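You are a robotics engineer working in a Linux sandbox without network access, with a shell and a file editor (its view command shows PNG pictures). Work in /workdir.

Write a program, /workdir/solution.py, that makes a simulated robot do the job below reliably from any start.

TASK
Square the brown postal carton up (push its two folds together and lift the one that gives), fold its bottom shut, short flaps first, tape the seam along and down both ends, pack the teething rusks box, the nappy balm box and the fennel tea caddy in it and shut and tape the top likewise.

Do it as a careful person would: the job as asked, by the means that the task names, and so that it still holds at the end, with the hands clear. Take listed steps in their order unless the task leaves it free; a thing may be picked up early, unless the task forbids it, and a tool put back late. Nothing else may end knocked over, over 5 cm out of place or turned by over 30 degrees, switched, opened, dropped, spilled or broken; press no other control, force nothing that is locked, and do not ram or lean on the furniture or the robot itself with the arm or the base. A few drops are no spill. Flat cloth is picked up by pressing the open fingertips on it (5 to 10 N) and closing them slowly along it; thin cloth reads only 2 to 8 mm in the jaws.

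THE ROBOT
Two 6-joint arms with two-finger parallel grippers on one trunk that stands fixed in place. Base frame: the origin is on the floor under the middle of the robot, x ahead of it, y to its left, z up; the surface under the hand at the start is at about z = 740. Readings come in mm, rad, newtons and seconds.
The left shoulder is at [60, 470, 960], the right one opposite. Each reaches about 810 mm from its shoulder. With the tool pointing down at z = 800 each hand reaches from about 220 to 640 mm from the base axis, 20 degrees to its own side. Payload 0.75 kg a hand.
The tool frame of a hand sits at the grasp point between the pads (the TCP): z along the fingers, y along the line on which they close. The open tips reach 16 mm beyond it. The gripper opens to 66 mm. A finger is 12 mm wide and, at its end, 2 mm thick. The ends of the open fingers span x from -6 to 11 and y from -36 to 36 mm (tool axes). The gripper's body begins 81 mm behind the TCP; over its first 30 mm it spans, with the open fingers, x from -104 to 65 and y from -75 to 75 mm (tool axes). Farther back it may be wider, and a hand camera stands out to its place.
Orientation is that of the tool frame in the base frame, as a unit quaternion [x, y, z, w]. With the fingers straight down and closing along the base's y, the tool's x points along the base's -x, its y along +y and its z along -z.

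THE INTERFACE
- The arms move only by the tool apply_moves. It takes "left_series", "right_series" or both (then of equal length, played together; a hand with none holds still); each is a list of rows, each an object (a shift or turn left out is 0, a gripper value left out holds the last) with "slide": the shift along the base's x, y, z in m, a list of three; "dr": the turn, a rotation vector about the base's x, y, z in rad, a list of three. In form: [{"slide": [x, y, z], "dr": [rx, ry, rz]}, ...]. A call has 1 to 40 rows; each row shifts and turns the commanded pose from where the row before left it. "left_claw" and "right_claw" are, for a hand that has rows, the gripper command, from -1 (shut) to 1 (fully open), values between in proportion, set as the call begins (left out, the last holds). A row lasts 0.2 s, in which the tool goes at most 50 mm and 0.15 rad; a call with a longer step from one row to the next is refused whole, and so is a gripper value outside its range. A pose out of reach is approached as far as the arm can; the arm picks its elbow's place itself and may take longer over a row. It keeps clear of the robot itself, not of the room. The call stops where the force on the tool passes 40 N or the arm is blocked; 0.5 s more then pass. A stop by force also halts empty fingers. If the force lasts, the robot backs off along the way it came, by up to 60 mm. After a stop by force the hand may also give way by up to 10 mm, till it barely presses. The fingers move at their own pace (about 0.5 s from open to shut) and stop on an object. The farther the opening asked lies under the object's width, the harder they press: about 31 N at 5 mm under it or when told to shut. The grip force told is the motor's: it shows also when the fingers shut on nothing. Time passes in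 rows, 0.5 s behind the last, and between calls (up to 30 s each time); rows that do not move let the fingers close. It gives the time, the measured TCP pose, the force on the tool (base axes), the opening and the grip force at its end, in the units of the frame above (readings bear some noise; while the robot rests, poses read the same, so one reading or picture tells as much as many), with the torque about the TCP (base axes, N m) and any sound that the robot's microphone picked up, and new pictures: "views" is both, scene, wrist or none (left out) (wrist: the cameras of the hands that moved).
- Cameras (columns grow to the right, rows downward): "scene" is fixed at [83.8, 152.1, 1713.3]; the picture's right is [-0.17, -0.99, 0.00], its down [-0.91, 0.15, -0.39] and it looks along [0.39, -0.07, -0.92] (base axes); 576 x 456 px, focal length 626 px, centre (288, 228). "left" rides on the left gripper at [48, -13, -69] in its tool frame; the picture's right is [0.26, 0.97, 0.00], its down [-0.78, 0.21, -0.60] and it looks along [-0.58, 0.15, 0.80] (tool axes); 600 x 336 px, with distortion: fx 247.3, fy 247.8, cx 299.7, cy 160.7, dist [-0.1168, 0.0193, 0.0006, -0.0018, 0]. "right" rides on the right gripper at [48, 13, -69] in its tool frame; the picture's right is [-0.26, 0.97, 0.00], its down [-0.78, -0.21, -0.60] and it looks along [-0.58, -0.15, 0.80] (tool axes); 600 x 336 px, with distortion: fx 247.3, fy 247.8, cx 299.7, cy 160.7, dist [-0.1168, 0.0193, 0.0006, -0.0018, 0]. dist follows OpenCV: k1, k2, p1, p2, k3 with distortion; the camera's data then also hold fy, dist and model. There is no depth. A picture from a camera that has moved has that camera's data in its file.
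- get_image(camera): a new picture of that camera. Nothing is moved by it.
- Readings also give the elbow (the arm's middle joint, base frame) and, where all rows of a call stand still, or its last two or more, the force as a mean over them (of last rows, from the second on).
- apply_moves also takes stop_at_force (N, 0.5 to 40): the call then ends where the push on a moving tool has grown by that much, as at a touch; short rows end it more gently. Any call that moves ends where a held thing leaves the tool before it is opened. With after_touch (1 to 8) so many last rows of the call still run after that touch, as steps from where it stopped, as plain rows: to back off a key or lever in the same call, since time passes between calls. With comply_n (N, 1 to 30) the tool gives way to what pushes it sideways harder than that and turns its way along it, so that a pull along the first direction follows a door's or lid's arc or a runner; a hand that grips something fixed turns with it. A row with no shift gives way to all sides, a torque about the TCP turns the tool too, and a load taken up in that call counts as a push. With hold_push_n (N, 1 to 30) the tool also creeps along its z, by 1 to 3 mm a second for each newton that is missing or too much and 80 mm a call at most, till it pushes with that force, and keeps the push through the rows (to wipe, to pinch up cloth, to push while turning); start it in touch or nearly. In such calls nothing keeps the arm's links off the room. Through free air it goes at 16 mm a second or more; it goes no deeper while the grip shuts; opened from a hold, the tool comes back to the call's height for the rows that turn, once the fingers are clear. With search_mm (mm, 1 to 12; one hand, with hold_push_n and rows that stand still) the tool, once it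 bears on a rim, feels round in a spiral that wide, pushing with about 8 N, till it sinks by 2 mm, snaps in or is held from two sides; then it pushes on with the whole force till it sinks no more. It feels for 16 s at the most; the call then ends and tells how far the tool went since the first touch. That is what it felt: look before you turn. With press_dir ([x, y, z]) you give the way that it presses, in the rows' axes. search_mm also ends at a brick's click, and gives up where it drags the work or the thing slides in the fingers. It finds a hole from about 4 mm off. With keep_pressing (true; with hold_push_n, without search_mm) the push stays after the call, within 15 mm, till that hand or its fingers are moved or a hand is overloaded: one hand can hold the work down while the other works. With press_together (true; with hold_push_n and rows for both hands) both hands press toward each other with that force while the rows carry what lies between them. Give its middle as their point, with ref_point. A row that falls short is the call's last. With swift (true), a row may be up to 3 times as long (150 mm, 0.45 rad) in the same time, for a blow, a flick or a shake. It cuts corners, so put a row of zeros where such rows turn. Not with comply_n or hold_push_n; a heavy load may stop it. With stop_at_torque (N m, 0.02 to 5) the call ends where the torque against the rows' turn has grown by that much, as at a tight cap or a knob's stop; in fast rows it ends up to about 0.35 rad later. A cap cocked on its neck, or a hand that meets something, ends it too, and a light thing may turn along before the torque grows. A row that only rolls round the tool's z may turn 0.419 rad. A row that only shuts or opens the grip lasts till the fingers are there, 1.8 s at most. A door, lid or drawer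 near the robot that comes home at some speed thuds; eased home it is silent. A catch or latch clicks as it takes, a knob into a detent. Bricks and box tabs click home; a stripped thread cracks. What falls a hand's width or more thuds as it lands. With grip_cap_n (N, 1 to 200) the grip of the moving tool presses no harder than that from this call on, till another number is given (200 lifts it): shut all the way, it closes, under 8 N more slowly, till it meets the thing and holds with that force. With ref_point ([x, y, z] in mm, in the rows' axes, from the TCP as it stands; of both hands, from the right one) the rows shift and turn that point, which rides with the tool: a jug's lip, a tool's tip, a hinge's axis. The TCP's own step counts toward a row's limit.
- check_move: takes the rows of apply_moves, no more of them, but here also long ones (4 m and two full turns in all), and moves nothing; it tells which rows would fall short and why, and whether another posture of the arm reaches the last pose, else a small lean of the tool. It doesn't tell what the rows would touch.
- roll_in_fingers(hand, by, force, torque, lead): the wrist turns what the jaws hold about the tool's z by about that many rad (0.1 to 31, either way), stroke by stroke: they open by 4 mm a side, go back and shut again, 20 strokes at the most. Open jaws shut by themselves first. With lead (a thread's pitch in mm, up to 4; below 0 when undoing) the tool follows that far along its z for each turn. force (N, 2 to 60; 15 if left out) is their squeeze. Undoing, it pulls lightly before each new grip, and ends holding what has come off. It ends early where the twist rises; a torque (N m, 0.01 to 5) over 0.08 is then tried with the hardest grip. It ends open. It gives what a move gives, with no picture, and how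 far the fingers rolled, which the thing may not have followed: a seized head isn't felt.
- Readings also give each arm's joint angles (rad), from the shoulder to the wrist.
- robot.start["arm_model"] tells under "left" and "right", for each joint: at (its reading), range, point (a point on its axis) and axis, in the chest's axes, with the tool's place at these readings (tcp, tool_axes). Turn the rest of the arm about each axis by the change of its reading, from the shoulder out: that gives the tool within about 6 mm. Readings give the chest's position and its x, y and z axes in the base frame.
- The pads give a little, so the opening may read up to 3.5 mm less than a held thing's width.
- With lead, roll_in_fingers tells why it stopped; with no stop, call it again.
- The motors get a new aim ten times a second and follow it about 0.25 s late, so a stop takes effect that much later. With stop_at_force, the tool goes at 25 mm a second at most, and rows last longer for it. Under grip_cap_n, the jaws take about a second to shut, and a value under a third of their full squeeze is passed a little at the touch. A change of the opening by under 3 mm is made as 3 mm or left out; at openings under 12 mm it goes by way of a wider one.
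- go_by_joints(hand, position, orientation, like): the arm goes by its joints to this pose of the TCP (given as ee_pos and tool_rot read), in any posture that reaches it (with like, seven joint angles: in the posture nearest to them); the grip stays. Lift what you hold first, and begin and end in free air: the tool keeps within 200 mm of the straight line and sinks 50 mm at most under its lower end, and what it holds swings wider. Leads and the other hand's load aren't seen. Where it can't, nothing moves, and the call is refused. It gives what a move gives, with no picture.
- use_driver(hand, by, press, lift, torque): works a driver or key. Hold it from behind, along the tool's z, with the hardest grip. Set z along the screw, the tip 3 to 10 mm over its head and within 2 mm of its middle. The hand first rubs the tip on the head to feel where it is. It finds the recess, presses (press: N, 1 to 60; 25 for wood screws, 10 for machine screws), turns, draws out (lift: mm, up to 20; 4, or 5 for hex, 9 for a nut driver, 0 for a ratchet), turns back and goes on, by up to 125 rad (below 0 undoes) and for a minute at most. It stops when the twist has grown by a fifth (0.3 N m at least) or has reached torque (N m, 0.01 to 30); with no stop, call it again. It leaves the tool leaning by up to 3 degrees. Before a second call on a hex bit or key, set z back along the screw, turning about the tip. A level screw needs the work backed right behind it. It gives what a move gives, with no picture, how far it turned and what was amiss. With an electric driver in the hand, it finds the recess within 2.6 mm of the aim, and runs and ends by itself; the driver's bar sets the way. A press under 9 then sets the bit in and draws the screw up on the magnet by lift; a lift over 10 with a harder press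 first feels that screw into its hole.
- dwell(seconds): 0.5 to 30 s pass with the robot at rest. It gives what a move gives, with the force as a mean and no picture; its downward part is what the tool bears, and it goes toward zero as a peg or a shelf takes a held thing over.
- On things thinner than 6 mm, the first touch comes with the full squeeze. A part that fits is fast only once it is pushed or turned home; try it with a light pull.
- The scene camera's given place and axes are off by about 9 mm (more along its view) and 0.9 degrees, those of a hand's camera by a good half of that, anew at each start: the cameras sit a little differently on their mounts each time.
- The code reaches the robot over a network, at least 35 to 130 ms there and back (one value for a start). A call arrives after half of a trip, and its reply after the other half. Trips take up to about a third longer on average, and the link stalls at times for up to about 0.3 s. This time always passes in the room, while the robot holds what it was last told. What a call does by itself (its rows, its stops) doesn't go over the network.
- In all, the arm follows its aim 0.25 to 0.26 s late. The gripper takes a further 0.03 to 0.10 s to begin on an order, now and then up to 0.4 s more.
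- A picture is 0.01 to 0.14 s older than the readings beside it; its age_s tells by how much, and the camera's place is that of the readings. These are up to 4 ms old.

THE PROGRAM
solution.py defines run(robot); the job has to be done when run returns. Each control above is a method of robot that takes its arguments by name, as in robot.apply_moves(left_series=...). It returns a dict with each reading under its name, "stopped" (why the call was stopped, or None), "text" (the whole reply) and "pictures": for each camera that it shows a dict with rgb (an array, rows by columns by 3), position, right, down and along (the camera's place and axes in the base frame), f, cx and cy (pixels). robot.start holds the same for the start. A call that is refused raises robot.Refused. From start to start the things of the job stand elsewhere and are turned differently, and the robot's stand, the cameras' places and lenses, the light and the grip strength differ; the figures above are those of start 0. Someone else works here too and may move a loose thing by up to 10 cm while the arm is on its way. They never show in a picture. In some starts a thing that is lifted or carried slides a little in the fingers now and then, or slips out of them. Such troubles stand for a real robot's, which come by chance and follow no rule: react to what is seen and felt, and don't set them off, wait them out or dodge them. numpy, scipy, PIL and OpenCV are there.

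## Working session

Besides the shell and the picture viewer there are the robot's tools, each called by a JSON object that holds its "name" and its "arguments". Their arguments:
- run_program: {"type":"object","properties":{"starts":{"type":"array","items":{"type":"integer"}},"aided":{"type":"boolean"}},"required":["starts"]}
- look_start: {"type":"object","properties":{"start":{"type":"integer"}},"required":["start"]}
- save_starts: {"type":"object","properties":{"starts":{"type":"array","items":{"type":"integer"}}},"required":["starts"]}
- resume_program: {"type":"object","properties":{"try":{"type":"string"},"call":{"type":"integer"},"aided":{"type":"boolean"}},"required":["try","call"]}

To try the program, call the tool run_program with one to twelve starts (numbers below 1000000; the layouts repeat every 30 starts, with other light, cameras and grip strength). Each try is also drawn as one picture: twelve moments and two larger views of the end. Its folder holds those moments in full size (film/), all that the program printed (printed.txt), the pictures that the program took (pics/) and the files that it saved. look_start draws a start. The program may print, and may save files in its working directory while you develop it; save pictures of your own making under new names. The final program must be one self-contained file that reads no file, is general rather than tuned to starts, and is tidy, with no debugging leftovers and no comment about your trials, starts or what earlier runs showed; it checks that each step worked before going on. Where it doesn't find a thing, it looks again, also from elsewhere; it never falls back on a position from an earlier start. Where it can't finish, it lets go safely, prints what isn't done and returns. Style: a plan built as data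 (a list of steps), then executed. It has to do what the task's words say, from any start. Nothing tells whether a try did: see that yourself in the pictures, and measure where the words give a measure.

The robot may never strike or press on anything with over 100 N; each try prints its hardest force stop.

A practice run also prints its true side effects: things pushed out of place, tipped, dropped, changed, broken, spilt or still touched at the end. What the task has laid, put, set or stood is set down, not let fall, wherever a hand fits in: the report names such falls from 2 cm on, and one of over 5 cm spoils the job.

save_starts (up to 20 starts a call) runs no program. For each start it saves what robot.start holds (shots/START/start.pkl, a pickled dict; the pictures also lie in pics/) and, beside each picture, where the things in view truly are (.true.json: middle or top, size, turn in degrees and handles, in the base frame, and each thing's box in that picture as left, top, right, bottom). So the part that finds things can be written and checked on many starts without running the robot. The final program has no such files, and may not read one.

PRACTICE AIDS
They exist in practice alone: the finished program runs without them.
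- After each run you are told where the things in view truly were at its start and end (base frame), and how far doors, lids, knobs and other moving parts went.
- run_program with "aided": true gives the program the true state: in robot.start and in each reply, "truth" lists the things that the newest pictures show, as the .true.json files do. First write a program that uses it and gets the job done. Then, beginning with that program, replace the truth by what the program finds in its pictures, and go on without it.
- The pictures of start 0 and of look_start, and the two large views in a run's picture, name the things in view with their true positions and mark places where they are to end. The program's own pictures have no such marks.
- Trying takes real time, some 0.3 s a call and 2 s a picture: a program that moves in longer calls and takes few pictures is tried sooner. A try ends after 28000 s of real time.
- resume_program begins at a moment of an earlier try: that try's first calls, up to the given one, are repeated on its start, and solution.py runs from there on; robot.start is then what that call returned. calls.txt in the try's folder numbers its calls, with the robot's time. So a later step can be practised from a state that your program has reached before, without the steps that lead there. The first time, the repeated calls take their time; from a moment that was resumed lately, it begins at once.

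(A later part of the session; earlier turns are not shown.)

```bash
cd /workdir; cat dev/f/i_plan.py; cat dev/f/a_base.py
```

```text
# ---------------------------------------------------------------- the plan

# `back` is how many of the steps before it are done over when a step is tried again, and `place` is where both hands
# reach the standing carton for it.
Step = namedtuple("Step", "what action arguments back place", defaults=[(), 0, None])
ATTEMPTS = 4

PLAN = [
    Step("find the carton", survey),
    Step("draw the flat carton into reach", drag_into_reach),
    Step("square the carton up", square_up, back=1),
    Step("stand it bottom up", stand_up, back=1),
    Step("spread the long bottom flaps", spread_long_flaps, place=INVERTED_PLACE),
    Step("fold the short bottom flaps", fold_bottom_short_flaps, place=INVERTED_PLACE),
    Step("turn the seam toward the gun", slide, BOTTOM_TAPING_PLACE),
    Step("fold the long bottom flaps", fold_bottom_long_flaps, place=BOTTOM_TAPING_PLACE),
    Step("hold the bottom shut", hold_shut, back=1),
    Step("tape the bottom", tape_seam, back=2),
    Step("tip the carton over", tip_over),
    Step("set it on its bottom", set_upright),
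    Step("pack the teething rusks box", pack, (RUSKS, 70, 46, (22, -12, 0), 0, ((-20, -13), (-44, -13))),
         place=PACKING_PLACE),
    Step("pack the nappy balm box", pack, (BALM, 34, 40, (16, -12, -15), 90, ((45, -12), (-17, -12))),
         place=PACKING_PLACE),
    Step("pack the fennel tea caddy", pack, (CADDY, 72, 53, (22, 10, 0), 0, ((-12, 45), (-12, 45))),
         place=PACKING_PLACE),
    Step("turn the carton for its short flaps", slide, SHUTTING_PLACE),
    Step("fold the short top flaps", fold_top_short_flaps, place=SHUTTING_PLACE),
    Step("turn the seam toward the gun", slide, TOP_TAPING_PLACE),
    Step("fold the long top flaps", fold_top_long_flaps, place=TOP_TAPING_PLACE),
    Step("hold the top shut", hold_shut, back=1),
    Step("tape the top", tape_seam, back=2),
    Step("see that the tape gun is in its place", tidy_gun),
    Step("take the hands away", Job.stand_clear),
]


def succeeds(job, steps):
    """Carries out the steps. After a mishap it frees the hands and looks how things stand."""
    try:
        for step in steps:
            if step.place and max(job.carton.left, job.carton.right) < 25:
                slide(job, *step.place, slack=3)
            step.action(job, *step.arguments)
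            job.might_be = []
        return True
    except job.mishaps as mishap:
        print(f"Trying to {step.what}: {mishap}.")
    for remedy in (job.put_back, job.let_go, job.take_stock):
        try:
            remedy()
        except job.mishaps as mishap:
            print(f"After that: {mishap}.")
    return False


def run(robot):
    job = Job(robot)
    for index, step in enumerate(PLAN):
        for job.attempt in range(ATTEMPTS):
            if succeeds(job, PLAN[index - (step.back if job.attempt else 0):index + 1]):
                break
        else:
            print("Not done:", "; ".join(step.what for step in PLAN[index:]))
            return
    print("The carton is packed and taped.")
"""Square up a postal carton, fold and tape its bottom, pack the three goods, and fold and tape its top.

Lengths are in mm, forces in N, and angles in degrees unless they belong to joints or rotation vectors.
The job is the list PLAN at the end of the file; every step looks, acts and checks what it did.
"""
import re
from collections import namedtuple
from contextlib import suppress

import cv2
import numpy as np
from scipy.spatial.transform import Rotation

TABLE = 740.0
X, Y, Z = np.eye(3)
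ZERO = np.zeros(3)
DOWN = np.diag([-1.0, 1.0, -1.0])
HANDS = {"left": 1, "right": -1}


class Trouble(Exception):
    """A step didn't come out as it should."""


def check(condition, complaint):
    if not condition:
        raise Trouble(complaint)


# ---------------------------------------------------------------- geometry

def vec(*values):
    return np.array(values, float)


def unit(v):
    return np.asarray(v, float) / np.linalg.norm(v)


def sind(angle):
    return np.sin(np.radians(angle))


def cosd(angle):
    return np.cos(np.radians(angle))


def wrap(angle, period=360):
    return (angle + period / 2) % period - period / 2


def ramp(value, low, high):
    return np.clip((value - low) / (high - low), 0, 1)


def mix(one, other, t):
    return one + (other - one) * t


def from_rotvec(v):
    return cv2.Rodrigues(np.asarray(v, float))[0]


def to_rotvec(R):
    return Rotation.from_matrix(R).as_rotvec()


def rot(axis, angle):
    return from_rotvec(unit(axis) * np.radians(angle))


def slerp(R0, R1, t):
    return from_rotvec(to_rotvec(R1 @ R0.T) * t) @ R0


def axes_zy(z, y):
    """The axes whose z is given and whose y is nearest to the given one."""
    x = unit(np.cross(y, z))
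    return np.column_stack([x, np.cross(unit(z), x), unit(z)])


def axes_zx(z, x):
    """The axes whose z is given and whose x is nearest to the given one."""
    return axes_zy(z, np.cross(z, x))


def heading(direction):
    return np.degrees(np.arctan2(direction[1], direction[0]))


def at_height(point, z):
    return vec(point[0], point[1], z)


def is_near(thing, x, y, yaw, distance, angle):
    return np.hypot(thing.x - x, thing.y - y) < distance and abs(wrap(thing.yaw - yaw)) < angle
```

```bash
cd /workdir; cat dev/f/b_arm.py; cat dev/f/e_eyes.py
```

```text
# ---------------------------------------------------------------- moving the arms

TO_ELBOW, FOREARM, TO_TCP, TO_TIP, REACH = vec(59.55, 0, 300), 300.0, 199.7, 16.0, 600.0
STIFFNESS = vec(80, 220, 180, 25, 40, 15)
PLAY = np.radians([0.13, 0.25, 0.23, 0.2, 0.15, 0.17])
PLAY_PER_GIVE = vec(0, 0.5, 0.3, 0, 0, 0.2)
OPEN = 66.0

Arm = namedtuple("Arm", "position axes jacobian elbow wrist")
Pose = namedtuple("Pose", "position axes force", defaults=[ZERO])
Load = namedtuple("Load", "weight centre contact", defaults=[0, ZERO, ZERO])
BASE = Pose(ZERO, np.eye(3))


def tip_at(point, axes, force=ZERO):
    """The pose that has the fingertips at this point, pushing with this force."""
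    return Pose(point - TO_TIP * axes[:, 2], axes, force)


def moved(pose, shift):
    return pose._replace(position=pose.position + shift)


def between(one, other, t):
    return Pose(mix(one.position, other.position, t), slerp(one.axes, other.axes, t), mix(one.force, other.force, t))


def listed(path):
    return path if isinstance(path, list) else [path]


def within(frame, poses):
    """A pose, or a list of poses, that is given in a frame, in the base's axes."""
    if isinstance(poses, list):
        return [within(frame, pose) for pose in poses]
    return Pose(frame.position + frame.axes @ poses.position, frame.axes @ poses.axes, frame.axes @ poses.force)


def points_in(frame, points):
    return frame.position + np.asarray(points) @ frame.axes.T


def inverted(frame):
    return Pose(-frame.axes.T @ frame.position, frame.axes.T)


def both(pose, *waypoints):
    """A path for each hand: pose(side, *waypoint), where side is 1 on the left and -1 on the right."""
    return {hand: [pose(side, *waypoint) for waypoint in waypoints or [()]] for hand, side in HANDS.items()}


def shoulder(hand):
    return vec(60, 470 * HANDS[hand], 960)


def forward(hand, q):
    """Where an arm's parts are at these joint angles."""
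    side, base = -HANDS[hand], shoulder(hand)
    waist = from_rotvec(side * q[0] * Z)
    elbow = base + waist @ from_rotvec(q[1] * Y) @ TO_ELBOW
    forearm = waist @ from_rotvec((q[1] + q[2]) * Y)
    wrist = elbow + FOREARM * forearm[:, 2]
    rolled = forearm @ from_rotvec(side * q[3] * Z)
    axes = rolled @ from_rotvec(q[4] * Y) @ from_rotvec(side * q[5] * Z)
    position = wrist + TO_TCP * axes[:, 2]
    hinges = vec(side * Z, waist[:, 1], waist[:, 1], side * forearm[:, 2], rolled[:, 1], side * axes[:, 2])
    levers = position - vec(base, base, elbow, wrist, wrist, wrist)
    return Arm(position, axes, np.c_[np.cross(hinges, levers) / 1000, hinges].T, elbow, wrist)


def inverse(hand, pose, near=None):
    """The joint angles for a pose of the tool: those nearest to `near`, or those with the wrist unwound."""
    side, upper = -HANDS[hand], np.linalg.norm(TO_ELBOW)
    to_wrist = pose.position - TO_TCP * pose.axes[:, 2] - shoulder(hand)
    cosine = (to_wrist @ to_wrist - upper ** 2 - FOREARM ** 2) / (2 * upper * FOREARM)
    if cosine > 1.02:
        raise Trouble(f"the {hand} hand can't reach {pose.position.round()}")
    bend, crook = np.arccos(min(cosine, 1)), np.arctan2(TO_ELBOW[0], TO_ELBOW[2])
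    waist = np.arctan2(to_wrist[1], to_wrist[0])
    lean = np.arctan2(np.hypot(*to_wrist[:2]), to_wrist[2])
    lean -= np.arctan2(FOREARM * np.sin(bend), upper + FOREARM * np.cos(bend))
    M = (from_rotvec(waist * Z) @ from_rotvec((lean + bend) * Y)).T @ pose.axes
    q = vec(side * waist, lean - crook, bend + crook, side * np.arctan2(M[1, 2], M[0, 2]),
            np.arccos(np.clip(M[2, 2], -1, 1)), side * np.arctan2(M[2, 1], -M[2, 0]))
    if near is None:
        return q
    postures = [q, q * vec(1, 1, 1, 1, -1, 1) + vec(0, 0, 0, np.pi, 0, np.pi)]
    postures = [near + wrap(posture - near, 2 * np.pi) for posture in postures]
    return min(postures, key=lambda posture: np.abs(posture - near).sum())


def in_reach(hand, pose, leeway=25):
    """The pose, drawn toward the shoulder by up to `leeway` where the arm is too short for it."""
    to_wrist = pose.position - TO_TCP * pose.axes[:, 2] - shoulder(hand)
    return moved(pose, -np.clip(np.linalg.norm(to_wrist) - REACH, 0, leeway) * unit(to_wrist))


def sag(arm, hand):
    """How far the soft joints give under the arm's own weight."""
    def lever(point, pivot, joint):
        return np.cross(point - pivot, Z) @ arm.jacobian[3:, joint] / 1000

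    return np.radians([0, lever(1.1 * arm.elbow + 1.2 * arm.wrist + 0.5 * arm.position, 2.8 * shoulder(hand), 1),
                       lever(0.4 * arm.wrist + 1.2 * arm.position, 1.6 * arm.elbow, 2),
                       2.2 * lever(arm.position, arm.wrist, 3), 1.2 * lever(arm.position, arm.wrist, 4), 0])


def strain(arm, force, point):
    """How far the joints must be driven on for a point of the tool to exert this force."""
    return arm.jacobian.T @ np.r_[force, np.cross(arm.axes @ point, force) / 1000] / STIFFNESS


class Hand:
    """One arm. `reading` is where its tool is read to be, `pose` where it is given the joints' `offsets`, and `goal`
    where it should be. `aim` is what the motors are told, which lies beyond the goal by as much as the joints give
    under weight, friction and the wanted push."""

    def __init__(self, name, readings):
        self.name = name
        self.offsets, self.slack = np.zeros((2, 6))
        self.read(readings)
        self.load, self.holds = Load(), False
        self.goal = self.pose
        self.aim = self.aims([self.goal])[0]

    def read(self, readings):
        self.reading = Pose(vec(*readings[f"{self.name}_ee_pos"]),
                            Rotation.from_quat(readings[f"{self.name}_tool_rot"]).as_matrix())
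        self.angles = np.delete(readings[f"{self.name}_joint angles"], 2)
        self.force = vec(*readings[f"{self.name}_force"])
        self.opening = readings[f"{self.name}_grip_width"]
        self.correct(self.offsets)

    def correct(self, offsets):
        self.offsets, self.joints = offsets, self.angles + offsets
        told, true = forward(self.name, self.angles), forward(self.name, self.joints)
        self.pose = Pose(self.reading.position + true.position - told.position,
                         true.axes @ told.axes.T @ self.reading.axes)
        self.tip = self.pose.position + TO_TIP * self.pose.axes[:, 2]

    def aims(self, poses):
        q, driven, aims = self.joints, None, []
        for pose in [self.goal] + poses:
            q = inverse(self.name, pose, q)
            arm = forward(self.name, q)
            push = strain(arm, pose.force, self.load.contact)
            if driven is not None:
                self.slack = np.clip(self.slack + np.degrees(q + push - driven) / 0.15, -1, 1)
                give = push + sag(arm, self.name) + strain(arm, self.load.weight * Z, self.load.centre)
                give += (PLAY + PLAY_PER_GIVE * abs(give)) * self.slack
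                aims.append(Pose(*forward(self.name, q + give - self.offsets)[:2]))
            driven = q + push
        return aims

    def row(self, aim):
        slide, turn = aim.position - self.aim.position, to_rotvec(aim.axes @ self.aim.axes.T)
        slide = np.round(slide * 49 / max(49, np.linalg.norm(slide)), 1)
        turn = np.round(turn * 0.147 / max(0.147, np.linalg.norm(turn)), 3)
        self.aim = Pose(self.aim.position + slide, from_rotvec(turn) @ self.aim.axes)
        return {"slide": np.round(slide / 1000, 4).tolist(), "dr": turn.tolist()}

    def miss(self):
        return self.pose.position - self.goal.position

    def trim(self, gain=0.7, along=None):
        """Has the next move make up for the miss of the last one, which must not be due to a touch."""
        miss = self.miss()
        if along is None:
            turn = from_rotvec(gain * to_rotvec(self.pose.axes @ self.goal.axes.T))
            self.aim = Pose(self.aim.position + gain * miss, turn @ self.aim.axes)
        else:
            self.aim = moved(self.aim, gain * (miss @ along) * along)


class Arms:
    """Both arms. Paths are given as left=... and right=..., each a pose or a list of poses in the given frame."""

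    def __init__(self, robot):
        self.robot = robot
        self.hands = {name: Hand(name, robot.start) for name in HANDS}
        self.left, self.right = self.hands.values()
        self.heard = ""

    def note(self, reply):
        for hand in self.hands.values():
            hand.read(reply)
        self.heard += str(reply.get("heard") or "")
        return reply

    def go(self, frame=BASE, speed=30, turn=0.11, rest=1, options=None, **paths):
        """Follows the paths together, at most `speed` mm and `turn` rad a row, and rests for some rows."""
        paths = {name: within(frame, listed(path)) for name, path in paths.items()}
        poses = {name: [self.hands[name].goal] for name in paths}
        for k in range(max(map(len, paths.values()))):
            legs = {name: (poses[name][-1], path[min(k, len(path) - 1)]) for name, path in paths.items()}
            count = max(max(np.linalg.norm(b.position - a.position) / speed,
                            np.linalg.norm(b.force - a.force) / min(3, 0.4 * speed),
                            np.linalg.norm(to_rotvec(b.axes @ a.axes.T)) / turn, 1) for a, b in legs.values())
            for name, leg in legs.items():
                poses[name] += [between(*leg, t) for t in np.linspace(0, 1, 1 + int(np.ceil(count)))[1:]]
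        aims = {name: self.hands[name].aims(row[1:] + row[-1:] * rest) for name, row in poses.items()}
        for name, row in poses.items():
            self.hands[name].goal = row[-1]
        self.heard = ""
        self.play(aims, options or {})

    def play(self, aims, options):
        """Sends the rows. A stop slackens both arms; after a harmless one they take up their way again. A load at
        arm's length can read as a push, and open fingers that shift on the card as a thing let go."""
        stops = 0
        while any(aims.values()):
            rows = {f"{name}_series": [self.hands[name].row(aim) for aim in row[:40]] for name, row in aims.items()}
            why = self.note(self.robot.apply_moves(**rows, **options))["stopped"]
            if not why:
                aims = {name: row[40:] for name, row in aims.items()}
                continue
            stops += 1
            reached = int((re.findall(r"row (\d+)", why) or [1])[0])
            left_over = max(1, len(next(iter(aims.values()))) - reached + 1)
            for name, hand in self.hands.items():
                row = aims.get(name, [hand.aim] * left_over)[-left_over:]
                aims[name] = [between(hand.reading, row[0], t) for t in np.linspace(0, 1, 6)[1:]] + row
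                hand.aim = hand.reading
            if "left the tool" in why:
                allowed = 0 if self.left.holds or self.right.holds else 3
            else:
                allowed = 1 if self.right.load.weight else 0
            if stops > allowed:
                for hand in self.hands.values():
                    hand.goal = hand.pose
                raise Trouble(why)

    def fly(self, frame=BASE, speed=30, **paths):
        """Follows paths that end in free air."""
        paths = {name: [in_reach(name, pose) for pose in within(frame, listed(path))] for name, path in paths.items()}
        self.go(speed=speed, **paths)
        for name in paths:
            self.hands[name].trim()

    def swing(self, frame=BASE, **paths):
        """Goes through free air to the paths' ends by turning each joint evenly."""
        ends = {name: (inverse(name, self.hands[name].goal, self.hands[name].joints),
                       inverse(name, in_reach(name, within(frame, listed(path)[-1])))) for name, path in paths.items()}
        shares = np.linspace(0, 1, 2 + int(max(np.abs(b - a).max() for a, b in ends.values()) / 0.2))[1:]
        self.fly(**{name: [Pose(*forward(name, mix(*end, t))[:2]) for t in shares] for name, end in ends.items()})

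    def grip(self, force=200, **openings):
        """Sets the fingers' opening; 0 shuts them, with at most this force."""
        options = {f"{name}_claw": min(1.0, 2 * opening / OPEN - 1) for name, opening in openings.items()}
        hands = {name: self.hands[name] for name in openings}
        for hand in hands.values():
            hand.holds = False
        self.go(rest=3 if force == 200 else 7, options={**options, "grip_cap_n": force},
                **{name: hand.goal for name, hand in hands.items()})
        for name, hand in hands.items():
            hand.holds = openings[name] == 0 and hand.opening > 0.3

    def touch(self, frame, **paths):
        """Lowers the hands in small steps until they stop following; gives how far above the paths' ends that was."""
        poses = {name: within(frame, listed(path)[-1]) for name, path in paths.items()}
        step, height, heights = 2.5, 7.0, {}
        self.go(speed=5, **{name: moved(pose, height * Z) for name, pose in poses.items()})
        free = {name: (self.hands[name].miss()[2], self.hands[name].force[2]) for name in poses}
        while len(heights) < len(poses):
            height -= step
            if height < -18:
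                raise Trouble("the fingers met nothing")
            before = {name: self.hands[name].pose.position[2] for name in poses if name not in heights}
            self.go(speed=4, **{name: moved(poses[name], height * Z) for name in before})
            for name, was in before.items():
                hand, (miss, force) = self.hands[name], free[name]
                z = hand.pose.position[2]
                if hand.force[2] - force > 12 or (was - z < 0.2 * step and hand.miss()[2] - miss > 3):
                    heights[name] = z - poses[name].position[2]
        return heights

    def wait(self, seconds):
        self.note(self.robot.dwell(seconds=seconds))


# ---------------------------------------------------------------- looking

# What the robot learns about itself from its pictures, with how far each number may be off at first: the scene
# camera's error, and for each hand its joints' offsets and its camera's error in the tool's axes.
SCENE = slice(0, 6)
JOINTS = {"left": slice(6, 12), "right": slice(18, 24)}
MOUNT = {"left": slice(12, 18), "right": slice(24, 30)}
FIRST_DOUBT = np.r_[0.8, 0.8, 0.8, 9, 9, 15, [0.6, 0.5, 0.5, 1.5, 1.5, 1.5, 0.4, 0.4, 0.4, 1, 1, 1] * 2]
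# How far a camera may be off beyond that in any one picture.
SCENE_DOUBT, HAND_DOUBT = np.repeat([0.03, 0.4], 3), np.repeat([0.25, 0.8], 3)

Model = namedtuple("Model", "parts guess sigma handicap", defaults=[0])


class Eyes:
    """The three cameras, and what is known of how they and the arms truly sit."""

    def __init__(self, robot, arms):
        self.robot, self.arms = robot, arms
        self.whites = {}
        self.errors, self.cov = np.zeros(30), np.diag(FIRST_DOUBT ** 2)

    def picture(self, camera):
        return self.robot.get_image(camera=camera)["pictures"][camera]

    def calibrate(self):
        """From over the table: each hand camera's mount by its open fingers, and each camera's tint by the table."""
        self.whites["scene"] = View(self.picture("scene")).white
        for name, hand in self.arms.hands.items():
            view = View(self.picture(name))
            self.whites[name] = view.white
            view.into(inverted(hand.reading), ZERO)
            view.blind = place(fingers(hand.opening, 31, 60, 2, "robot"), *BASE[:2])
            tips = place(fingers(hand.opening, 0, 35), *BASE[:2])
            self.errors[MOUNT[name]] = fit({0: view}, lambda x: tips, np.zeros(6), np.diag([0.1] * 3 + [36] * 3)).x

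    def view(self, camera):
        """A new picture. Its `links` tell how its camera's error hangs on the robot's errors."""
        view = View(self.picture(camera), self.whites[camera])
        view.blind = [part for name, hand in self.arms.hands.items() if name != camera for part in arm_parts(hand)]
        view.links = np.zeros((6, 30))
        if camera in HANDS:
            hand = self.arms.hands[camera]
            view.into(inverted(hand.reading), ZERO)
            view.correct(self.errors[MOUNT[camera]])
            view.into(hand.pose, hand.pose.position)
            view.blind += place(fingers(hand.opening, -1, 80, 1.5, "robot"), *hand.pose[:2])
            jacobian = forward(camera, hand.joints).jacobian
            view.links[:, JOINTS[camera]] = np.r_[jacobian[3:], np.radians(1000 * jacobian[:3])]
            view.links[:, MOUNT[camera]] = np.kron(np.eye(2), hand.pose.axes)
            view.doubt = HAND_DOUBT
        else:
            view.correct(self.errors[SCENE])
            view.links[:, SCENE] = np.eye(6)
            view.doubt = SCENE_DOUBT
        return view

    def locate(self, views, models, finalists=1, least=0.5):
        """Fits the models to the first view and the best few to all views, and learns from where the cameras turn out
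        to be with the best one. Gives that model's index and parameters, which the cameras' errors follow, or None if
        less than the share `least` of its outline is found."""
        count = len(models[0].guess)
        places = {count + 6 * k: view for k, view in enumerate(views)}
        links = np.vstack([np.zeros((count, 30))] + [view.links for view in views])
        guesses = [np.r_[model.guess, np.zeros(6 * len(views))] for model in models]
        covs = [links @ self.cov @ links.T + np.diag(np.hstack([model.sigma] + [view.doubt for view in views]) ** 2)
                for model in models]
        fits = [fit({count: views[0]}, model.parts, *prior) for model, *prior in zip(models, guesses, covs)]

        def merit(index):
            return fits[index].score - models[index].handicap

        best = sorted(range(len(models)), key=merit)[-finalists:]
        for index in best if views[1:] else ():
            found = fits[index]
            for k in list(places)[1:]:
                found = fit({k: places[k]}, models[index].parts, found.x, found.cov)
            fits[index] = fit(places, models[index].parts, guesses[index], covs[index], found.x)
        index = max(best, key=merit)
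        found, guess, cov = fits[index], guesses[index], covs[index]
        if np.sort(found.found)[len(views) // 2] < least:
            return None
        gain = self.cov @ links.T @ np.linalg.pinv(cov)
        self.errors = self.errors + gain @ (found.x - guess)
        self.cov = mix(self.cov - gain @ (cov - found.cov) @ gain.T, np.diag(FIRST_DOUBT ** 2), 0.004)
        for name, hand in self.arms.hands.items():
            hand.correct(np.radians(self.errors[JOINTS[name]]))
        return index, found.x

    def carton(self, expected, cameras):
        """The carton, taken to be about as in one of the expected states, or shifted from there."""
        def model(carton):
            flat, lying, shut = carton.opening < 6, carton.stance == "lying", min(carton.left, carton.right) > 80
            return Model(lambda x: Carton(carton.stance, *x[:8]).parts(), carton[1:],
                         [15, 15, 4, 0.5 if flat else 6 if lying else 2] + [0 if lying or shut else 8] * 4,
                         0 if carton == expected[0] else 2 if carton in expected else 5)

        views = [self.view(camera) for camera in ("scene", *cameras)]
        guesses = [*expected, *(search(views[0], carton, "kraft", 160, range(-35, 36, 7)) for carton in expected)]
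        found = self.locate(views, [model(carton) for carton in guesses], len(expected))
        check(found, "the carton isn't to be seen as expected")
        return Carton(guesses[found[0]].stance, *found[1][:8])

    def thing(self, camera, expected, reach, least=0.5):
        """A thing that rests as one of the expected, about there or up to `reach` away; None if it isn't seen."""
        def model(thing):
            return Model(lambda x: Thing(*thing[:-3], *x[:3]).parts(), thing[-3:], [8, 8, 6 if period else 0])

        view, period = self.view(camera), expected[0].period
        turns = np.array_split(range(-period // 2, period // 2 + 1, 10), 1 + period // 180)
        guesses = [*expected, *(search(view, thing, thing.colour, far, some)
                                for thing in expected for some in turns for far in (25, reach))]
        found = self.locate([view], [model(thing) for thing in guesses], least=least)
        if found:
            (x, y, yaw), before = found[1][:3], expected[0].yaw
            return guesses[found[0]]._replace(x=x, y=y, yaw=before + wrap(yaw - before, period or 360))

    def held_gun(self, carton, slip):
        """The gun in the right hand, the carton under it, and the gun's `slip`: its turn and shift in the fingers."""
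        hand = self.arms.right.pose

        def gun(x):
            axes = from_rotvec(np.radians(x[9:12])) @ hand.axes @ GUN_GRIP.axes.T @ from_rotvec(np.radians(x[3:6]))
            return Pose(hand.position + x[12:15] + axes @ (x[6:9] - GUN_GRIP.position), axes)

        def shut(x):
            return Carton(carton.stance, *x[:3], carton.opening, 89.5, 89.5, 92, 92)

        def parts(x):
            return place(GUN.solids, *gun(x)[:2]) + shut(x).parts()

        models = [Model(parts, np.r_[carton[1:4], slip + [0, 0, turn, 0, 0, 0]], [3, 3, 1, 1, 1, 4, 3, 0.7, 2])
                  for turn in range(-18, 19, 6)]
        models.append(Model(parts, np.r_[carton[1:4], slip], [3, 3, 1, 2, 6, 6, 10, 1, 8], 4))
        found = self.locate([self.view(camera) for camera in ("right", "scene", "left")], models)
        check(found, "the tape gun isn't to be seen in the hand")
        return gun(found[1]), shut(found[1]), found[1][3:9]

    def colour_at(self, camera, colour, *groups):
        """For each group of points: how like the colour the picture is at those that it shows."""
        view, likes = self.view(camera), []
        for points in groups:
            depth = np.linalg.norm(points - view.eye, axis=1)
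            pixels = view.project(points)
            seen = view.inside(pixels) & (cast(view.blind, view.eye, (points - view.eye) / depth[:, None])[0] > depth)
            likes.append(np.where(seen, view.read(view.likeness(colour), pixels), np.nan))
        return likes
```

```bash
cd /workdir; cat dev/f/d_models.py; cat dev/ov.py; tail -40 runs/114_start158/log.txt | cut -c1-170; tail -12 runs/114_start158/moves.txt | cut -c1-200
```

```text
# ---------------------------------------------------------------- what the things look like

def fingers(opening, first, last, margin=0.0, colour="dark"):
    """Both fingers in the tool's axes, from `first` to `last` mm behind their tips."""
    def section(side, back):
        inner, outer = opening / 2 - 0.15 + 0.06 * back, opening / 2 + 1.25 + 0.4 * back
        return rectangle((-1.4 - 0.28 * back - margin, 8.5 + 0.217 * back + margin),
                         (side * (inner - margin), side * (outer + margin)))
    return [Solid(section(side, last), 16 - last, 16 - first, colour, section(side, first)) for side in (1, -1)]


# Half the carton's length and width between the middles of its walls, half its walls' heights, and its flaps' length.
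LONG, WIDE, LONG_WALL, SHORT_WALL, FLAP = 121.75, 86.75, 50.5, 47.0, 86.0
LONG_PANELS = (block((-120, 120), (-LONG_WALL, LONG_WALL), (0, 3.5), "kraft"),
               block((-119, 119), (0, FLAP), (-1.75, 1.75), "kraft"), LONG_WALL)
SHORT_PANELS = (block((-85, 85), (-SHORT_WALL, SHORT_WALL), (0, 3.5), "kraft"),
                block((-82, 82), (0, FLAP), (-1.75, 1.75), "kraft"), SHORT_WALL)


# For each way that the carton rests: the height of its middle (lying: of its lower wall), its axes, and the angles of
# the flaps at the end that isn't being worked on.
STANCES = {
    "lying": (3.8, np.eye(3), (0, 0, 0, 0)),
    "inverted": (136.5, rot(X, 90), (0, 0, 0, 0)),
    "on end": (123.5, rot(Y, -90) @ rot(X, 90), (90, 90, 92, 92)),
    "upright": (52.25, rot(X, 90), (90, 90, 92, 92)),
}


class Carton(namedtuple("Carton", "stance x y yaw opening left right near far", defaults=[89, 0, 0, 0, 0])):
    """`opening` is the angle between the walls (2 flat, 90 square). The last four are the angles by which the long
    (left, right) and the short (near, far) flaps of the end that is being worked on are folded in."""

    def frame(self):
        """At the middle: x along a long wall, y along the folds, z across."""
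        height, tilt, _ = STANCES[self.stance]
        axes = rot(Z, self.yaw) @ tilt
        rise = 85 * axes @ vec(cosd(self.opening), 0, sind(self.opening)) if self.stance == "lying" else 0
        return Pose(vec(self.x, self.y, TABLE + height) + rise, axes)

    def site(self):
        """The frame to work in. Lying: on the table under the lower wall. Standing: x along the seam, y to its left,
        z up from the hinges of the upper short flaps."""
        if self.stance == "lying":
            return Pose(vec(self.x, self.y, TABLE), rot(Z, self.yaw))
        return within(self.frame(), Pose(SHORT_WALL * Y, rot(X, -90)))

    def parts(self):
        middle, axes, _ = self.frame()
        slant = vec(cosd(self.opening), 0, sind(self.opening))
        across = np.cross(Y, slant)
        walls = ((LONG_PANELS, -85 * slant, -Z), (LONG_PANELS, 85 * slant, Z),
                 (SHORT_PANELS, -120 * X, -across), (SHORT_PANELS, 120 * X, across))
        parts = []
        for ((wall, flap, height), centre, out), *angles in zip(walls, STANCES[self.stance][2], self[-4:]):
            parts.append(Part(middle + axes @ centre, axes @ axes_zy(out, Y), wall))
            for end, angle in zip((-Y, Y), angles):
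                turned = axes_zy(out * cosd(angle) + end * sind(angle), end * cosd(angle) - out * sind(angle))
                parts.append(Part(middle + axes @ (centre + 1.75 * out + height * end), axes @ turned, flap))
        return parts


class Thing(namedtuple("Thing", "name solids colour level period roll pitch x y yaw", defaults=[0] * 5)):
    """Something to pick up. It is found by `colour`, has its origin at the height `level`, and looks the same
    again after a turn by `period` (0: by any angle). `roll` and `pitch` tell which way up it rests."""

    def site(self):
        return Pose(vec(self.x, self.y, self.level), rot(Z, self.yaw))

    def tilt(self):
        return Pose(ZERO, rot(Y, self.pitch) @ rot(X, self.roll))

    def parts(self):
        return place(self.solids, *within(self.site(), self.tilt())[:2])


RUSKS = Thing("teething rusks box", [block((-52.5, 52.5), (-23, 23), (0, 69.5)),
                                     block((-52.5, 52.5), (-23, 23), (69.5, 70), "yellow")],
              "yellow", 744, 180, yaw=-90)
BALM = Thing("nappy balm box", [block((-55, 55), (-20, 20), (0, 32), "blue"),
                                block((-55, 55), (-20, -8), (32, 34), "blue"),
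                                block((-55, 55), (-8, 20), (32, 34))], "blue", 744, 180, yaw=-90)
CADDY = Thing("fennel tea caddy", [drum(0, 0, 26.5, (0, 66), "green"),
                                   drum(0, 0, 26.5, (66, 72))], "green", 744, 0, yaw=-90)

# The tape gun's axes: x from the handle to the nose, y from the roller's side to the roll's, z along the roll.
GUN = Thing("tape gun", [bar((-153.5, -24.3), (-28.2, -7.6), (-16.5, 16.5), 5, "red"),
                         drum(34, 9.4, 53, (-23.9, 24.3), "orange"), drum(34, 9.4, 36.5, (-24.2, 24.6), "red"),
                         drum(141.5, -51, 11.8, (-25, 23.2), "dark"),
                         Solid([(-32, -31), (65, -39), (70, 25), (-32, 25)], -28.5, -26, ""),
                         Solid([(65, -39), (146, -56), (151, -42), (70, 25)], -28.5, -26, "")], "red", 769, 360)
# Once it has fallen, it may also lie plate up, or stand on its roll and the end of its handle.
GUN_RESTS = GUN, GUN._replace(level=767, roll=180, pitch=-4), GUN._replace(level=789, roll=-90, pitch=-21)
GUN_GRIP = Pose(vec(-44, -17.5, 2), rot(Y, -12) @ DOWN)

HAND_BODY = [block((-38, 26), (-80, 80), (-112, -76), "robot"), block((-40, 32), (-42, 42), (-235, -105), "robot"),
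             block((20, 74), (-30, 30), (-104, -66), "robot"), block((-110, -35), (-28, 28), (-165, -82), "robot")]
ARM_LINK = block((-45, 45), (-45, 45), (-40, 340), "robot")


def arm_parts(hand):
    """Rough, generous shapes of an arm: what lies behind them can't be seen."""
    arm = forward(hand.name, hand.joints)
    parts = place(HAND_BODY + fingers(hand.opening, -2, 92, 4, "robot"), arm.position, arm.axes)
    for first, last in ((shoulder(hand.name), arm.elbow), (arm.elbow, arm.wrist)):
        parts.append(Part(first, axes_zy(last - first, np.cross(Z, last - first)), ARM_LINK))
    return parts



# ================================================================ DEV OVERLAY
import pickle, os, time, traceback
np.set_printoptions(precision=1, suppress=True, linewidth=200)
def log(*a):
    with open('log.txt', 'a') as f: f.write(' '.join(' '.join(str(x) for x in a).split()).replace('[ ', '[') + '\n')
def I(v): return np.round(v).astype(int)
class Rec:
    def __init__(s, robot):
        s.r = robot; s.start = s.last = robot.start; s.Refused = robot.Refused; s.n = CFG.get('call', 0); s.T = {}; s.pics = {}
    def __getattr__(s, name):
        def call(**kw):
            r = getattr(s.r, name)(**kw); s.n += 1
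            if name == 'get_image':
                s.pics.update(r['pictures']); s.T.update({t['name'].replace('brown postal carton', 'c'): t for t in r.get('truth', [])})
            else:
                s.last = r; s.T = {}; s.pics = {}
                if r['stopped']: log(s.n, 'STOP', r['stopped'][:90])
                if r.get('heard') and 'rip' not in r['heard']: log(s.n, 'HEARD', r['heard'])
            return r
        return call
def true_carton(T, like):
    P, Q, D, E = [], [], [], []; th = np.nan; fl = np.full(8, np.nan)
    for k, sg in (('c left wall', 0), ('c right wall', 0), ('c back wall', 1)):
        if k in T: th = 180 - T[k]['now'] if sg else T[k]['now']
    if np.isnan(th): th = 2 if like.opening < 6 else 88
    d = vec(cosd(th), 0, sind(th)); mid = dict(front=-86.75 * d, back=86.75 * d, left=-121.75 * X, right=121.75 * X); ax = dict(front=-X, back=X, left=d, right=-d)
    if th < 12 and 'c' in T: return Carton('lying', *T['c']['centre'][:2], T['c']['yaw'], th)
    for k, t in T.items():
        w = k.split()
        if k == 'c': P.append(mid['front']); Q.append(t['centre'])
        elif w[0] == 'c' and w[-1] == 'wall': P.append(mid[w[1]]); Q.append(t['centre'])
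        elif w[0] == 'c' and w[-1] == 'flap':
            e = 1 if w[2] == 'top' else -1; fl[list(mid).index(w[1]) + 2 + 2 * e] = t['now']
            P.append(mid[w[1]] + e * Y * (47 if w[1] in ('left', 'right') else 50.5)); Q.append(t['pivot']); D.append(-e * ax[w[1]] * 60); E.append(vec(*t['axis']) * 60)
    if len(P) < 2 or not D: return None
    P, Q = np.array(P), np.array(Q); R = Rotation.align_vectors(np.r_[Q - Q.mean(0), E], np.r_[P - P.mean(0), D])[0].as_matrix(); G = Q.mean(0) - R @ P.mean(0)
    k = np.argmax(np.abs(R[2]))
    if k == 2:
        if 'c' in T: return Carton('lying', *T['c']['centre'][:2], T['c']['yaw'], th)
        return Carton('lying', *(G - 86.75 * R @ d)[:2], heading(R[:, 0]), th)
    if k == 0: st = 'on end'; up = R[:, 1]; n = R[:, 0] * np.sign(R[2, 0]); yaw = heading(-up)
    else:
        st = 'upright' if R[2, 1] > 0 else 'inverted'; up = R[:, 1] * np.sign(R[2, 1]); n = R[:, 0] * np.sign(R[:, 0] @ rot(Z, like.yaw)[:, 0]); yaw = heading(n)
    f = fl[4:] if up @ R[:, 1] > 0 else fl[:4]
    return Carton(st, G[0], G[1], yaw, th if up @ R[:, 1] > 0 else 180 - th, *(f[:2] if np.cross(n, up) @ R[:, 2] > 0 else f[1::-1]), *(f[2:] if n @ R[:, 0] > 0 else f[:1:-1]))
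def true_thing(T, thing):
    if isinstance(thing, list): thing = thing[0]
    t = [t for k, t in T.items() if thing.name in k]
    if not t: return None
    t = t[0]; yaw = thing.yaw + (wrap(t['yaw'] - thing.yaw, thing.period) if thing.period else 0)
    if thing.name == 'tape gun':
        tilt = t.get('tilt', 0); d = vec(*t['handles'][0]) - t['centre']
        thing = GUN_RESTS[0 if tilt < 40 else 1 if tilt > 140 else 2]
    return thing._replace(x=t['centre'][0], y=t['centre'][1], yaw=yaw)
def true_gun(T, pose):
    g = T.get('red tape gun'); Rk = pose.axes @ GUN_GRIP.axes.T
    if not g: return None
    c = vec(*g['centre']); d = vec(*g['handles'][0]) - c; z = unit(Rk[:, 2] * vec(1, 1, 0) + 1e-6 * X) * sind(g['tilt']) + Z * cosd(g['tilt'])
    return Pose(c, Rotation.align_vectors([d, z * 60], [vec(-93.7, -17.5, 0), Z * 60])[0].as_matrix())
THINGS = {t.name: t for t in (RUSKS, BALM, CADDY, GUN)}
def plain(v):
    if isinstance(v, Thing): return ('Thing', v.name, *v[2:])
    if isinstance(v, (Carton, Pose, Load)): return (type(v).__name__, *v)
    if isinstance(v, (list, tuple)): return [plain(u) for u in v]
    if isinstance(v, dict): return {k: plain(u) for k, u in v.items()}
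    return v
def fancy(v):
    if isinstance(v, tuple): return Thing(*THINGS[v[1]][:2 - len(v)], *v[2:]) if v[0] == 'Thing' else globals()[v[0]](*v[1:])
    if isinstance(v, list): return [fancy(u) for u in v]
    if isinstance(v, dict): return {k: fancy(u) for k, u in v.items()}
    return v
def eye_state(e): return plain({k: v for k, v in e.__dict__.items() if k not in ('robot', 'arms', 'finger_views')})
def dump(e, kind, args, state):
    r = e.robot
    if not CFG.get('dump', 1): return
    pics = {c: {**p, 'rgb': cv2.imencode('.png', p['rgb'])[1]} for c, p in r.pics.items()}
    with open('cases.pkl', 'ab') as f: pickle.dump(dict(kind=kind, n=r.n, step=CFG.get('now'), args=plain(args), eyes=state, pics=pics, T=r.T, readings={k: v for k, v in r.last.items() if k not in ('pictures', 'text', 'truth', 'arm_model')}), f)
def fmt(c): return '%s %s' % (c.stance, I(np.nan_to_num(vec(*c[1:]), nan=999))) if c else 'None'
_carton, _thing, _held = Eyes.carton, Eyes.thing, getattr(Eyes, 'held_gun', None)
def e_carton(e, expected, cameras):
    st = eye_state(e); t0 = time.process_time(); err = None
    try: c = _carton(e, expected, cameras)
    except Trouble as x: c, err = None, x
    t = true_carton(e.robot.T, c or expected[0]); dump(e, 'carton', (expected, list(cameras)), st)
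    log(e.robot.n, 'carton', len(cameras) + 1, fmt(t or c), *(('err', np.nan_to_num(vec(*c[1:4]) - vec(*t[1:4])), I(np.nan_to_num(vec(*c[4:]) - vec(*t[4:])))) if c and t else ('' if c else 'UNSEEN',)), '%.1fs' % (time.process_time() - t0))
    if 'c' in CFG['truth'] and t: return Carton(t.stance, *np.where(np.isnan(t[1:]), expected[0][1:], t[1:]))
    if err: raise err
    return c
def e_thing(e, camera, thing, reach, *a, **kw):
    st = eye_state(e); c = _thing(e, camera, thing, reach, *a, **kw); t = true_thing(e.robot.T, thing); dump(e, 'thing', (camera, thing, reach), st)
    g = e.robot.T.get('red tape gun') if len(thing) > 1 else None
    log(e.robot.n, thing[0].name[:8], I((t or c)[-3:]) if t or c else '', *(('err', vec(*c[-3:]) - vec(*t[-3:])) if c and t else ('' if c else 'UNSEEN',)), *(('roll', t and t.roll, c and c.roll, g and (g.get('tilt'), g['centre'][2], g['handles'][0][2])) if len(thing) > 1 else ()))
    return t if 't' in CFG['truth'] else c
def e_held(e, *args):
    st = eye_state(e)
    try: r = _held(e, *args)
    finally: dump(e, 'held', args, st)
    t = true_gun(e.robot.T, e.arms.right.pose); CFG['gun'] = (r[0], t)
    return (t, *r[1:]) if 'g' in CFG['truth'] and t else r
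Eyes.carton, Eyes.thing, Eyes.held_gun = e_carton, e_thing, e_held
_col = Eyes.colour_at
def e_col(e, camera, colour, *groups):
    st = eye_state(e); r = _col(e, camera, colour, *groups); dump(e, 'colour', (camera, colour, groups), st)
    if len(r) == 1: log(e.robot.n, 'COLOUR', colour, 'median %.2f' % np.nanmedian(r[0]), (r[0] < .7).sum(), 'of', np.isfinite(r[0]).sum())
    else: log(e.robot.n, 'COLOUR tape', I(np.nan_to_num(100 * (np.minimum(r[1], r[2]) - np.fmin(r[0], r[3])), nan=999)))
    return r
Eyes.colour_at = e_col
_span = Squaring.span
def s_span(s):
    v = _span(s); log(s.arms.robot.n, 'span %.1f' % v); return v
Squaring.span = s_span
_tgo = Taping.go
def t_go(s, *W, **kw):
    r = _tgo(s, *W, **kw); c, t = CFG['gun']; R = s.arms.robot; site = s.site(); loc = lambda g: site.axes.T @ (g.position + g.axes @ ROLLER - site.position); w = W[-1]
    tc = true_carton(R.T, s.job.carton); pit = lambda g: np.degrees(np.arctan2(-g.axes[2, 0], g.axes[:, 0] @ site.axes[:, 0])); est = loc(c)
    if tc and t: site = moved(tc.site(), 5.25 * Z)
    log(R.n, 'T', I(w[:3]), w[3] if len(w) > 3 else '', '>', *((I(loc(t)), 'p%.0f' % pit(t), 'e', I(est - loc(t))) if t else (I(est), 'p%.0f' % pit(c))), 'M%.1f' % R.last['right_ft_torque'][1], 'w%.0f' % s.arms.right.opening, 'D%d' % np.linalg.norm(forward('right', s.arms.right.joints).wrist - shoulder('right')), R.last.get('heard') or '')
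    return r
Taping.go = t_go
LIM = vec([-3.05, 3.05], [-1.81, 1.22], [0.035, 3.1], [-3.05, 3.05], [-1.83, 2.19], [-3.05, 3.05])
_aims = Hand.aims
def h_aims(h, poses):
    q = h.joints
    for p in [h.goal] + poses:
        q1 = inverse(h.name, p, q)
        if (q1 < LIM[:, 0]).any() or (q1 > LIM[:, 1]).any() or np.abs(q1 - q).max() > .6 or q1[2] < .3: log('!! joints', h.name, I(p.position), I(np.degrees(q)), I(np.degrees(q1))); break
        q = q1
    return _aims(h, poses)
Hand.aims = h_aims
_go = Arms.go
def a_go(a, *args, **kw):
    if CFG.get('boom') and a.robot.n >= CFG['boom']: CFG['boom'] = None; CFG['boomed'] = 8; raise Trouble('injected')
    _go(a, *args, **kw)
    if CFG.get('snap') and (CFG.get('boomed', 0) > 0 or 1 < CFG['snap'] <= a.robot.n):
        CFG['boomed'] = CFG.get('boomed', 0) - 1; a.robot.get_image(camera='scene'); log(a.robot.n, 'snap', fmt(true_carton(a.robot.T, Carton('lying', 0, 0, 0))), I(a.left.tip), I(a.right.tip))
    with open('moves.txt', 'a') as f:
        for n, h in a.hands.items():
            if n in kw: f.write(' '.join(('%d %s %s e%s %.1f F%s w%.1f' % (a.robot.n, n[0], I(h.tip), h.pose.position - h.goal.position, np.degrees(np.linalg.norm(to_rotvec(h.pose.axes @ h.goal.axes.T))), I(h.force), h.opening)).split()).replace('[ ', '[') + '\n')
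Arms.go = a_go
_job = Job.__init__
def j_init(job, robot):
    if 'state' not in CFG: return _job(job, robot)
    S = pickle.loads(CFG['state'])
    if 'left_ee_pos' not in robot.start: robot.start = robot.last = {**robot.start, **S['readings']}
    _job(job, robot)
    job.__dict__.update(fancy(S['job'])); job.eyes.__dict__.update(fancy(S['eyes']))
    for n, h in job.arms.hands.items(): h.__dict__.update(fancy(S[n]))
Job.__init__ = j_init
def logged(i, step):
    def action(job, *a):
        r = job.arms.robot; CFG['now'] = step.action.__name__
        S = dict(job=plain({k: v for k, v in job.__dict__.items() if k not in ('arms', 'eyes', 'put_back', 'carried', 'mishaps')}), eyes=eye_state(job.eyes), readings={k: v for k, v in r.last.items() if k not in ('pictures', 'text', 'truth', 'arm_model')}, **{n: plain(h.__dict__) for n, h in job.arms.hands.items()})
        with open('steps.pkl', 'ab') as f: pickle.dump((r.n, i, pickle.dumps(S)), f)
        log('=====', i, step.action.__name__, 'call', r.n, 't%d' % r.last['time_s'])
        if i > CFG.get('until', 99): raise SystemError('until')
        F = CFG.setdefault('faults', next((k[1] for k in CFG.get('fault', []) if np.linalg.norm(np.r_[r.start['left_ee_pos'], r.start['right_ee_pos']] - k[0]) < 3), CFG.get('everywhere', {})))
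        CFG['boom'] = r.n + F.pop(i) if i in F else None
        try: return step.action(job, *a)
        except Trouble as x:
            log('TROUBLE', x); CFG['boom'] = None
            if CFG.get('halt'): raise SystemError('halt')
            raise
    return step._replace(action=action)
def drop_test(job):
    arms = job.arms; rng = np.random.default_rng(CFG['seed']); CFG['seed'] += 1
    take_gun(job); pose = arms.right.goal; g = within(pose, inverted(GUN_GRIP))
    arms.go(speed=20, right=Pose(pose.position + rng.uniform(-20, 40) * Z, rot(g.axes[:, 2], -rng.uniform(0, 14)) @ pose.axes))
    arms.right.load, job.carried = Load(), None
    arms.grip(right=rng.choice([27, 30, 40, 66])); arms.wait(2); log('DROPPED')
    arms.fly(right=moved(arms.right.goal, 80 * Z))
if CFG.get('drops'):
    PLAN[CFG['first']:] = [Step('drop', drop_test), Step('tidy', tidy_gun)] * CFG['drops']; ATTEMPTS = 2
PLAN[:] = [logged(i, s) if i >= CFG.get('first', 0) else s._replace(action=lambda *a: None, place=None) for i, s in enumerate(PLAN)]
_check = check
def check(condition, complaint):
    j = CFG.get('job')
    if j:
        with open('checks.txt', 'a') as f: f.write('%s|%s|%d|%s\n' % (CFG.get('now'), complaint, bool(condition), ' '.join('%.1f' % v for v in [np.linalg.norm(h.miss()) for h in j.arms.hands.values()] + [h.opening for h in j.arms.hands.values()] + list(j.carton[4:]))))
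    _check(condition, complaint)
_job2 = Job.__init__
def j_init2(job, robot): _job2(job, robot); CFG['job'] = job
Job.__init__ = j_init2
_run = run
def run(robot):
    try: _run(Rec(robot)); log('===== END')
    except Exception as x: log('FAILED', repr(x), [(f.name, f.lineno) for f in traceback.extract_tb(x.__traceback__)[-4:]])
===== 9 drop_test call 151 t343
154 tape gun [405 -388 32] err [0.3 2.9 0.2]
157 tape gun [405 -388 32] err [-0.2 1.7 0.4]
159 tape gun [405 -388 32] err [-0.9 1.7 0.4]
161 tape gun [405 -388 32] err [-1.2 1.7 0.4]
166 HEARD thud
DROPPED
===== 10 tidy_gun call 168 t373
171 tape gun [556 -538 -178] err [-2.2 -4. 0.8] roll 180 180 (176, 767.0, 761.0)
179 tape gun [448 -403 -179] err [-7.6 -1.7 -0.9] roll 180 180 (180, 769.0, 769.0)
182 tape gun [448 -403 -179] err [-7.8 -1.7 -1. ]
185 tape gun [448 -403 -179] err [-5.3 -2. 0. ]
187 tape gun [448 -403 -179] err [4.3 -2.5 0.5]
191 tape gun [448 -403 -179] err [-7.8 -2.2 -1. ]
194 tape gun [448 -403 -179] err [-5.7 -2.4 0.1]
196 tape gun [448 -403 -179] err [4.3 -2.8 0.5]
200 tape gun [448 -403 -179] err [-7.1 -3.1 -1. ]
203 tape gun [448 -403 -179] err [-5.7 -2.9 0.1]
205 tape gun [448 -403 -179] err [4.3 -3.3 0.5]
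TROUBLE the fingers don't get round the tape gun
FAILED SystemError('halt') [('run', 2134), ('run', 1941), ('succeeds', 1924), ('action', 2110)]
189 r [501 -422 900] e[1.3 -0.1 3.1] 0.4 F[8 2 -3] w65.9
190 r [291 -341 986] e[1.1 -0.9 2. ] 0.4 F[6 4 4] w65.9
192 r [290 -340 985] e[-0.1 -0.4 0.8] 0.2 F[7 3 3] w59.9
193 r [451 -423 876] e[-1.5 -0.3 -1.7] 0.6 F[-11 -1 -2] w59.9
195 r [475 -424 803] e[0.6 -1. 0.6] 0.4 F[-10 -2 3] w59.9
197 r [498 -422 896] e[-1.2 0.1 -1.5] 0.6 F[0 -1 -6] w59.9
198 r [500 -422 898] e[0.3 0.4 1.1] 0.7 F[-1 0 -5] w65.9
199 r [291 -338 986] e[1.3 1.8 2.5] 0.2 F[7 4 4] w65.9
201 r [290 -339 985] e[0. 1.1 1. ] 0.5 F[6 4 3] w59.9
202 r [452 -424 876] e[-1.4 0.3 -0.7] 0.3 F[-11 -2 0] w59.9
204 r [474 -423 802] e[-0.3 0.1 0. ] 0.2 F[-10 -1 2] w59.9
206 r [499 -423 898] e[-0.6 -0.1 0.4] 0.5 F[0 0 -6] w59.9
```

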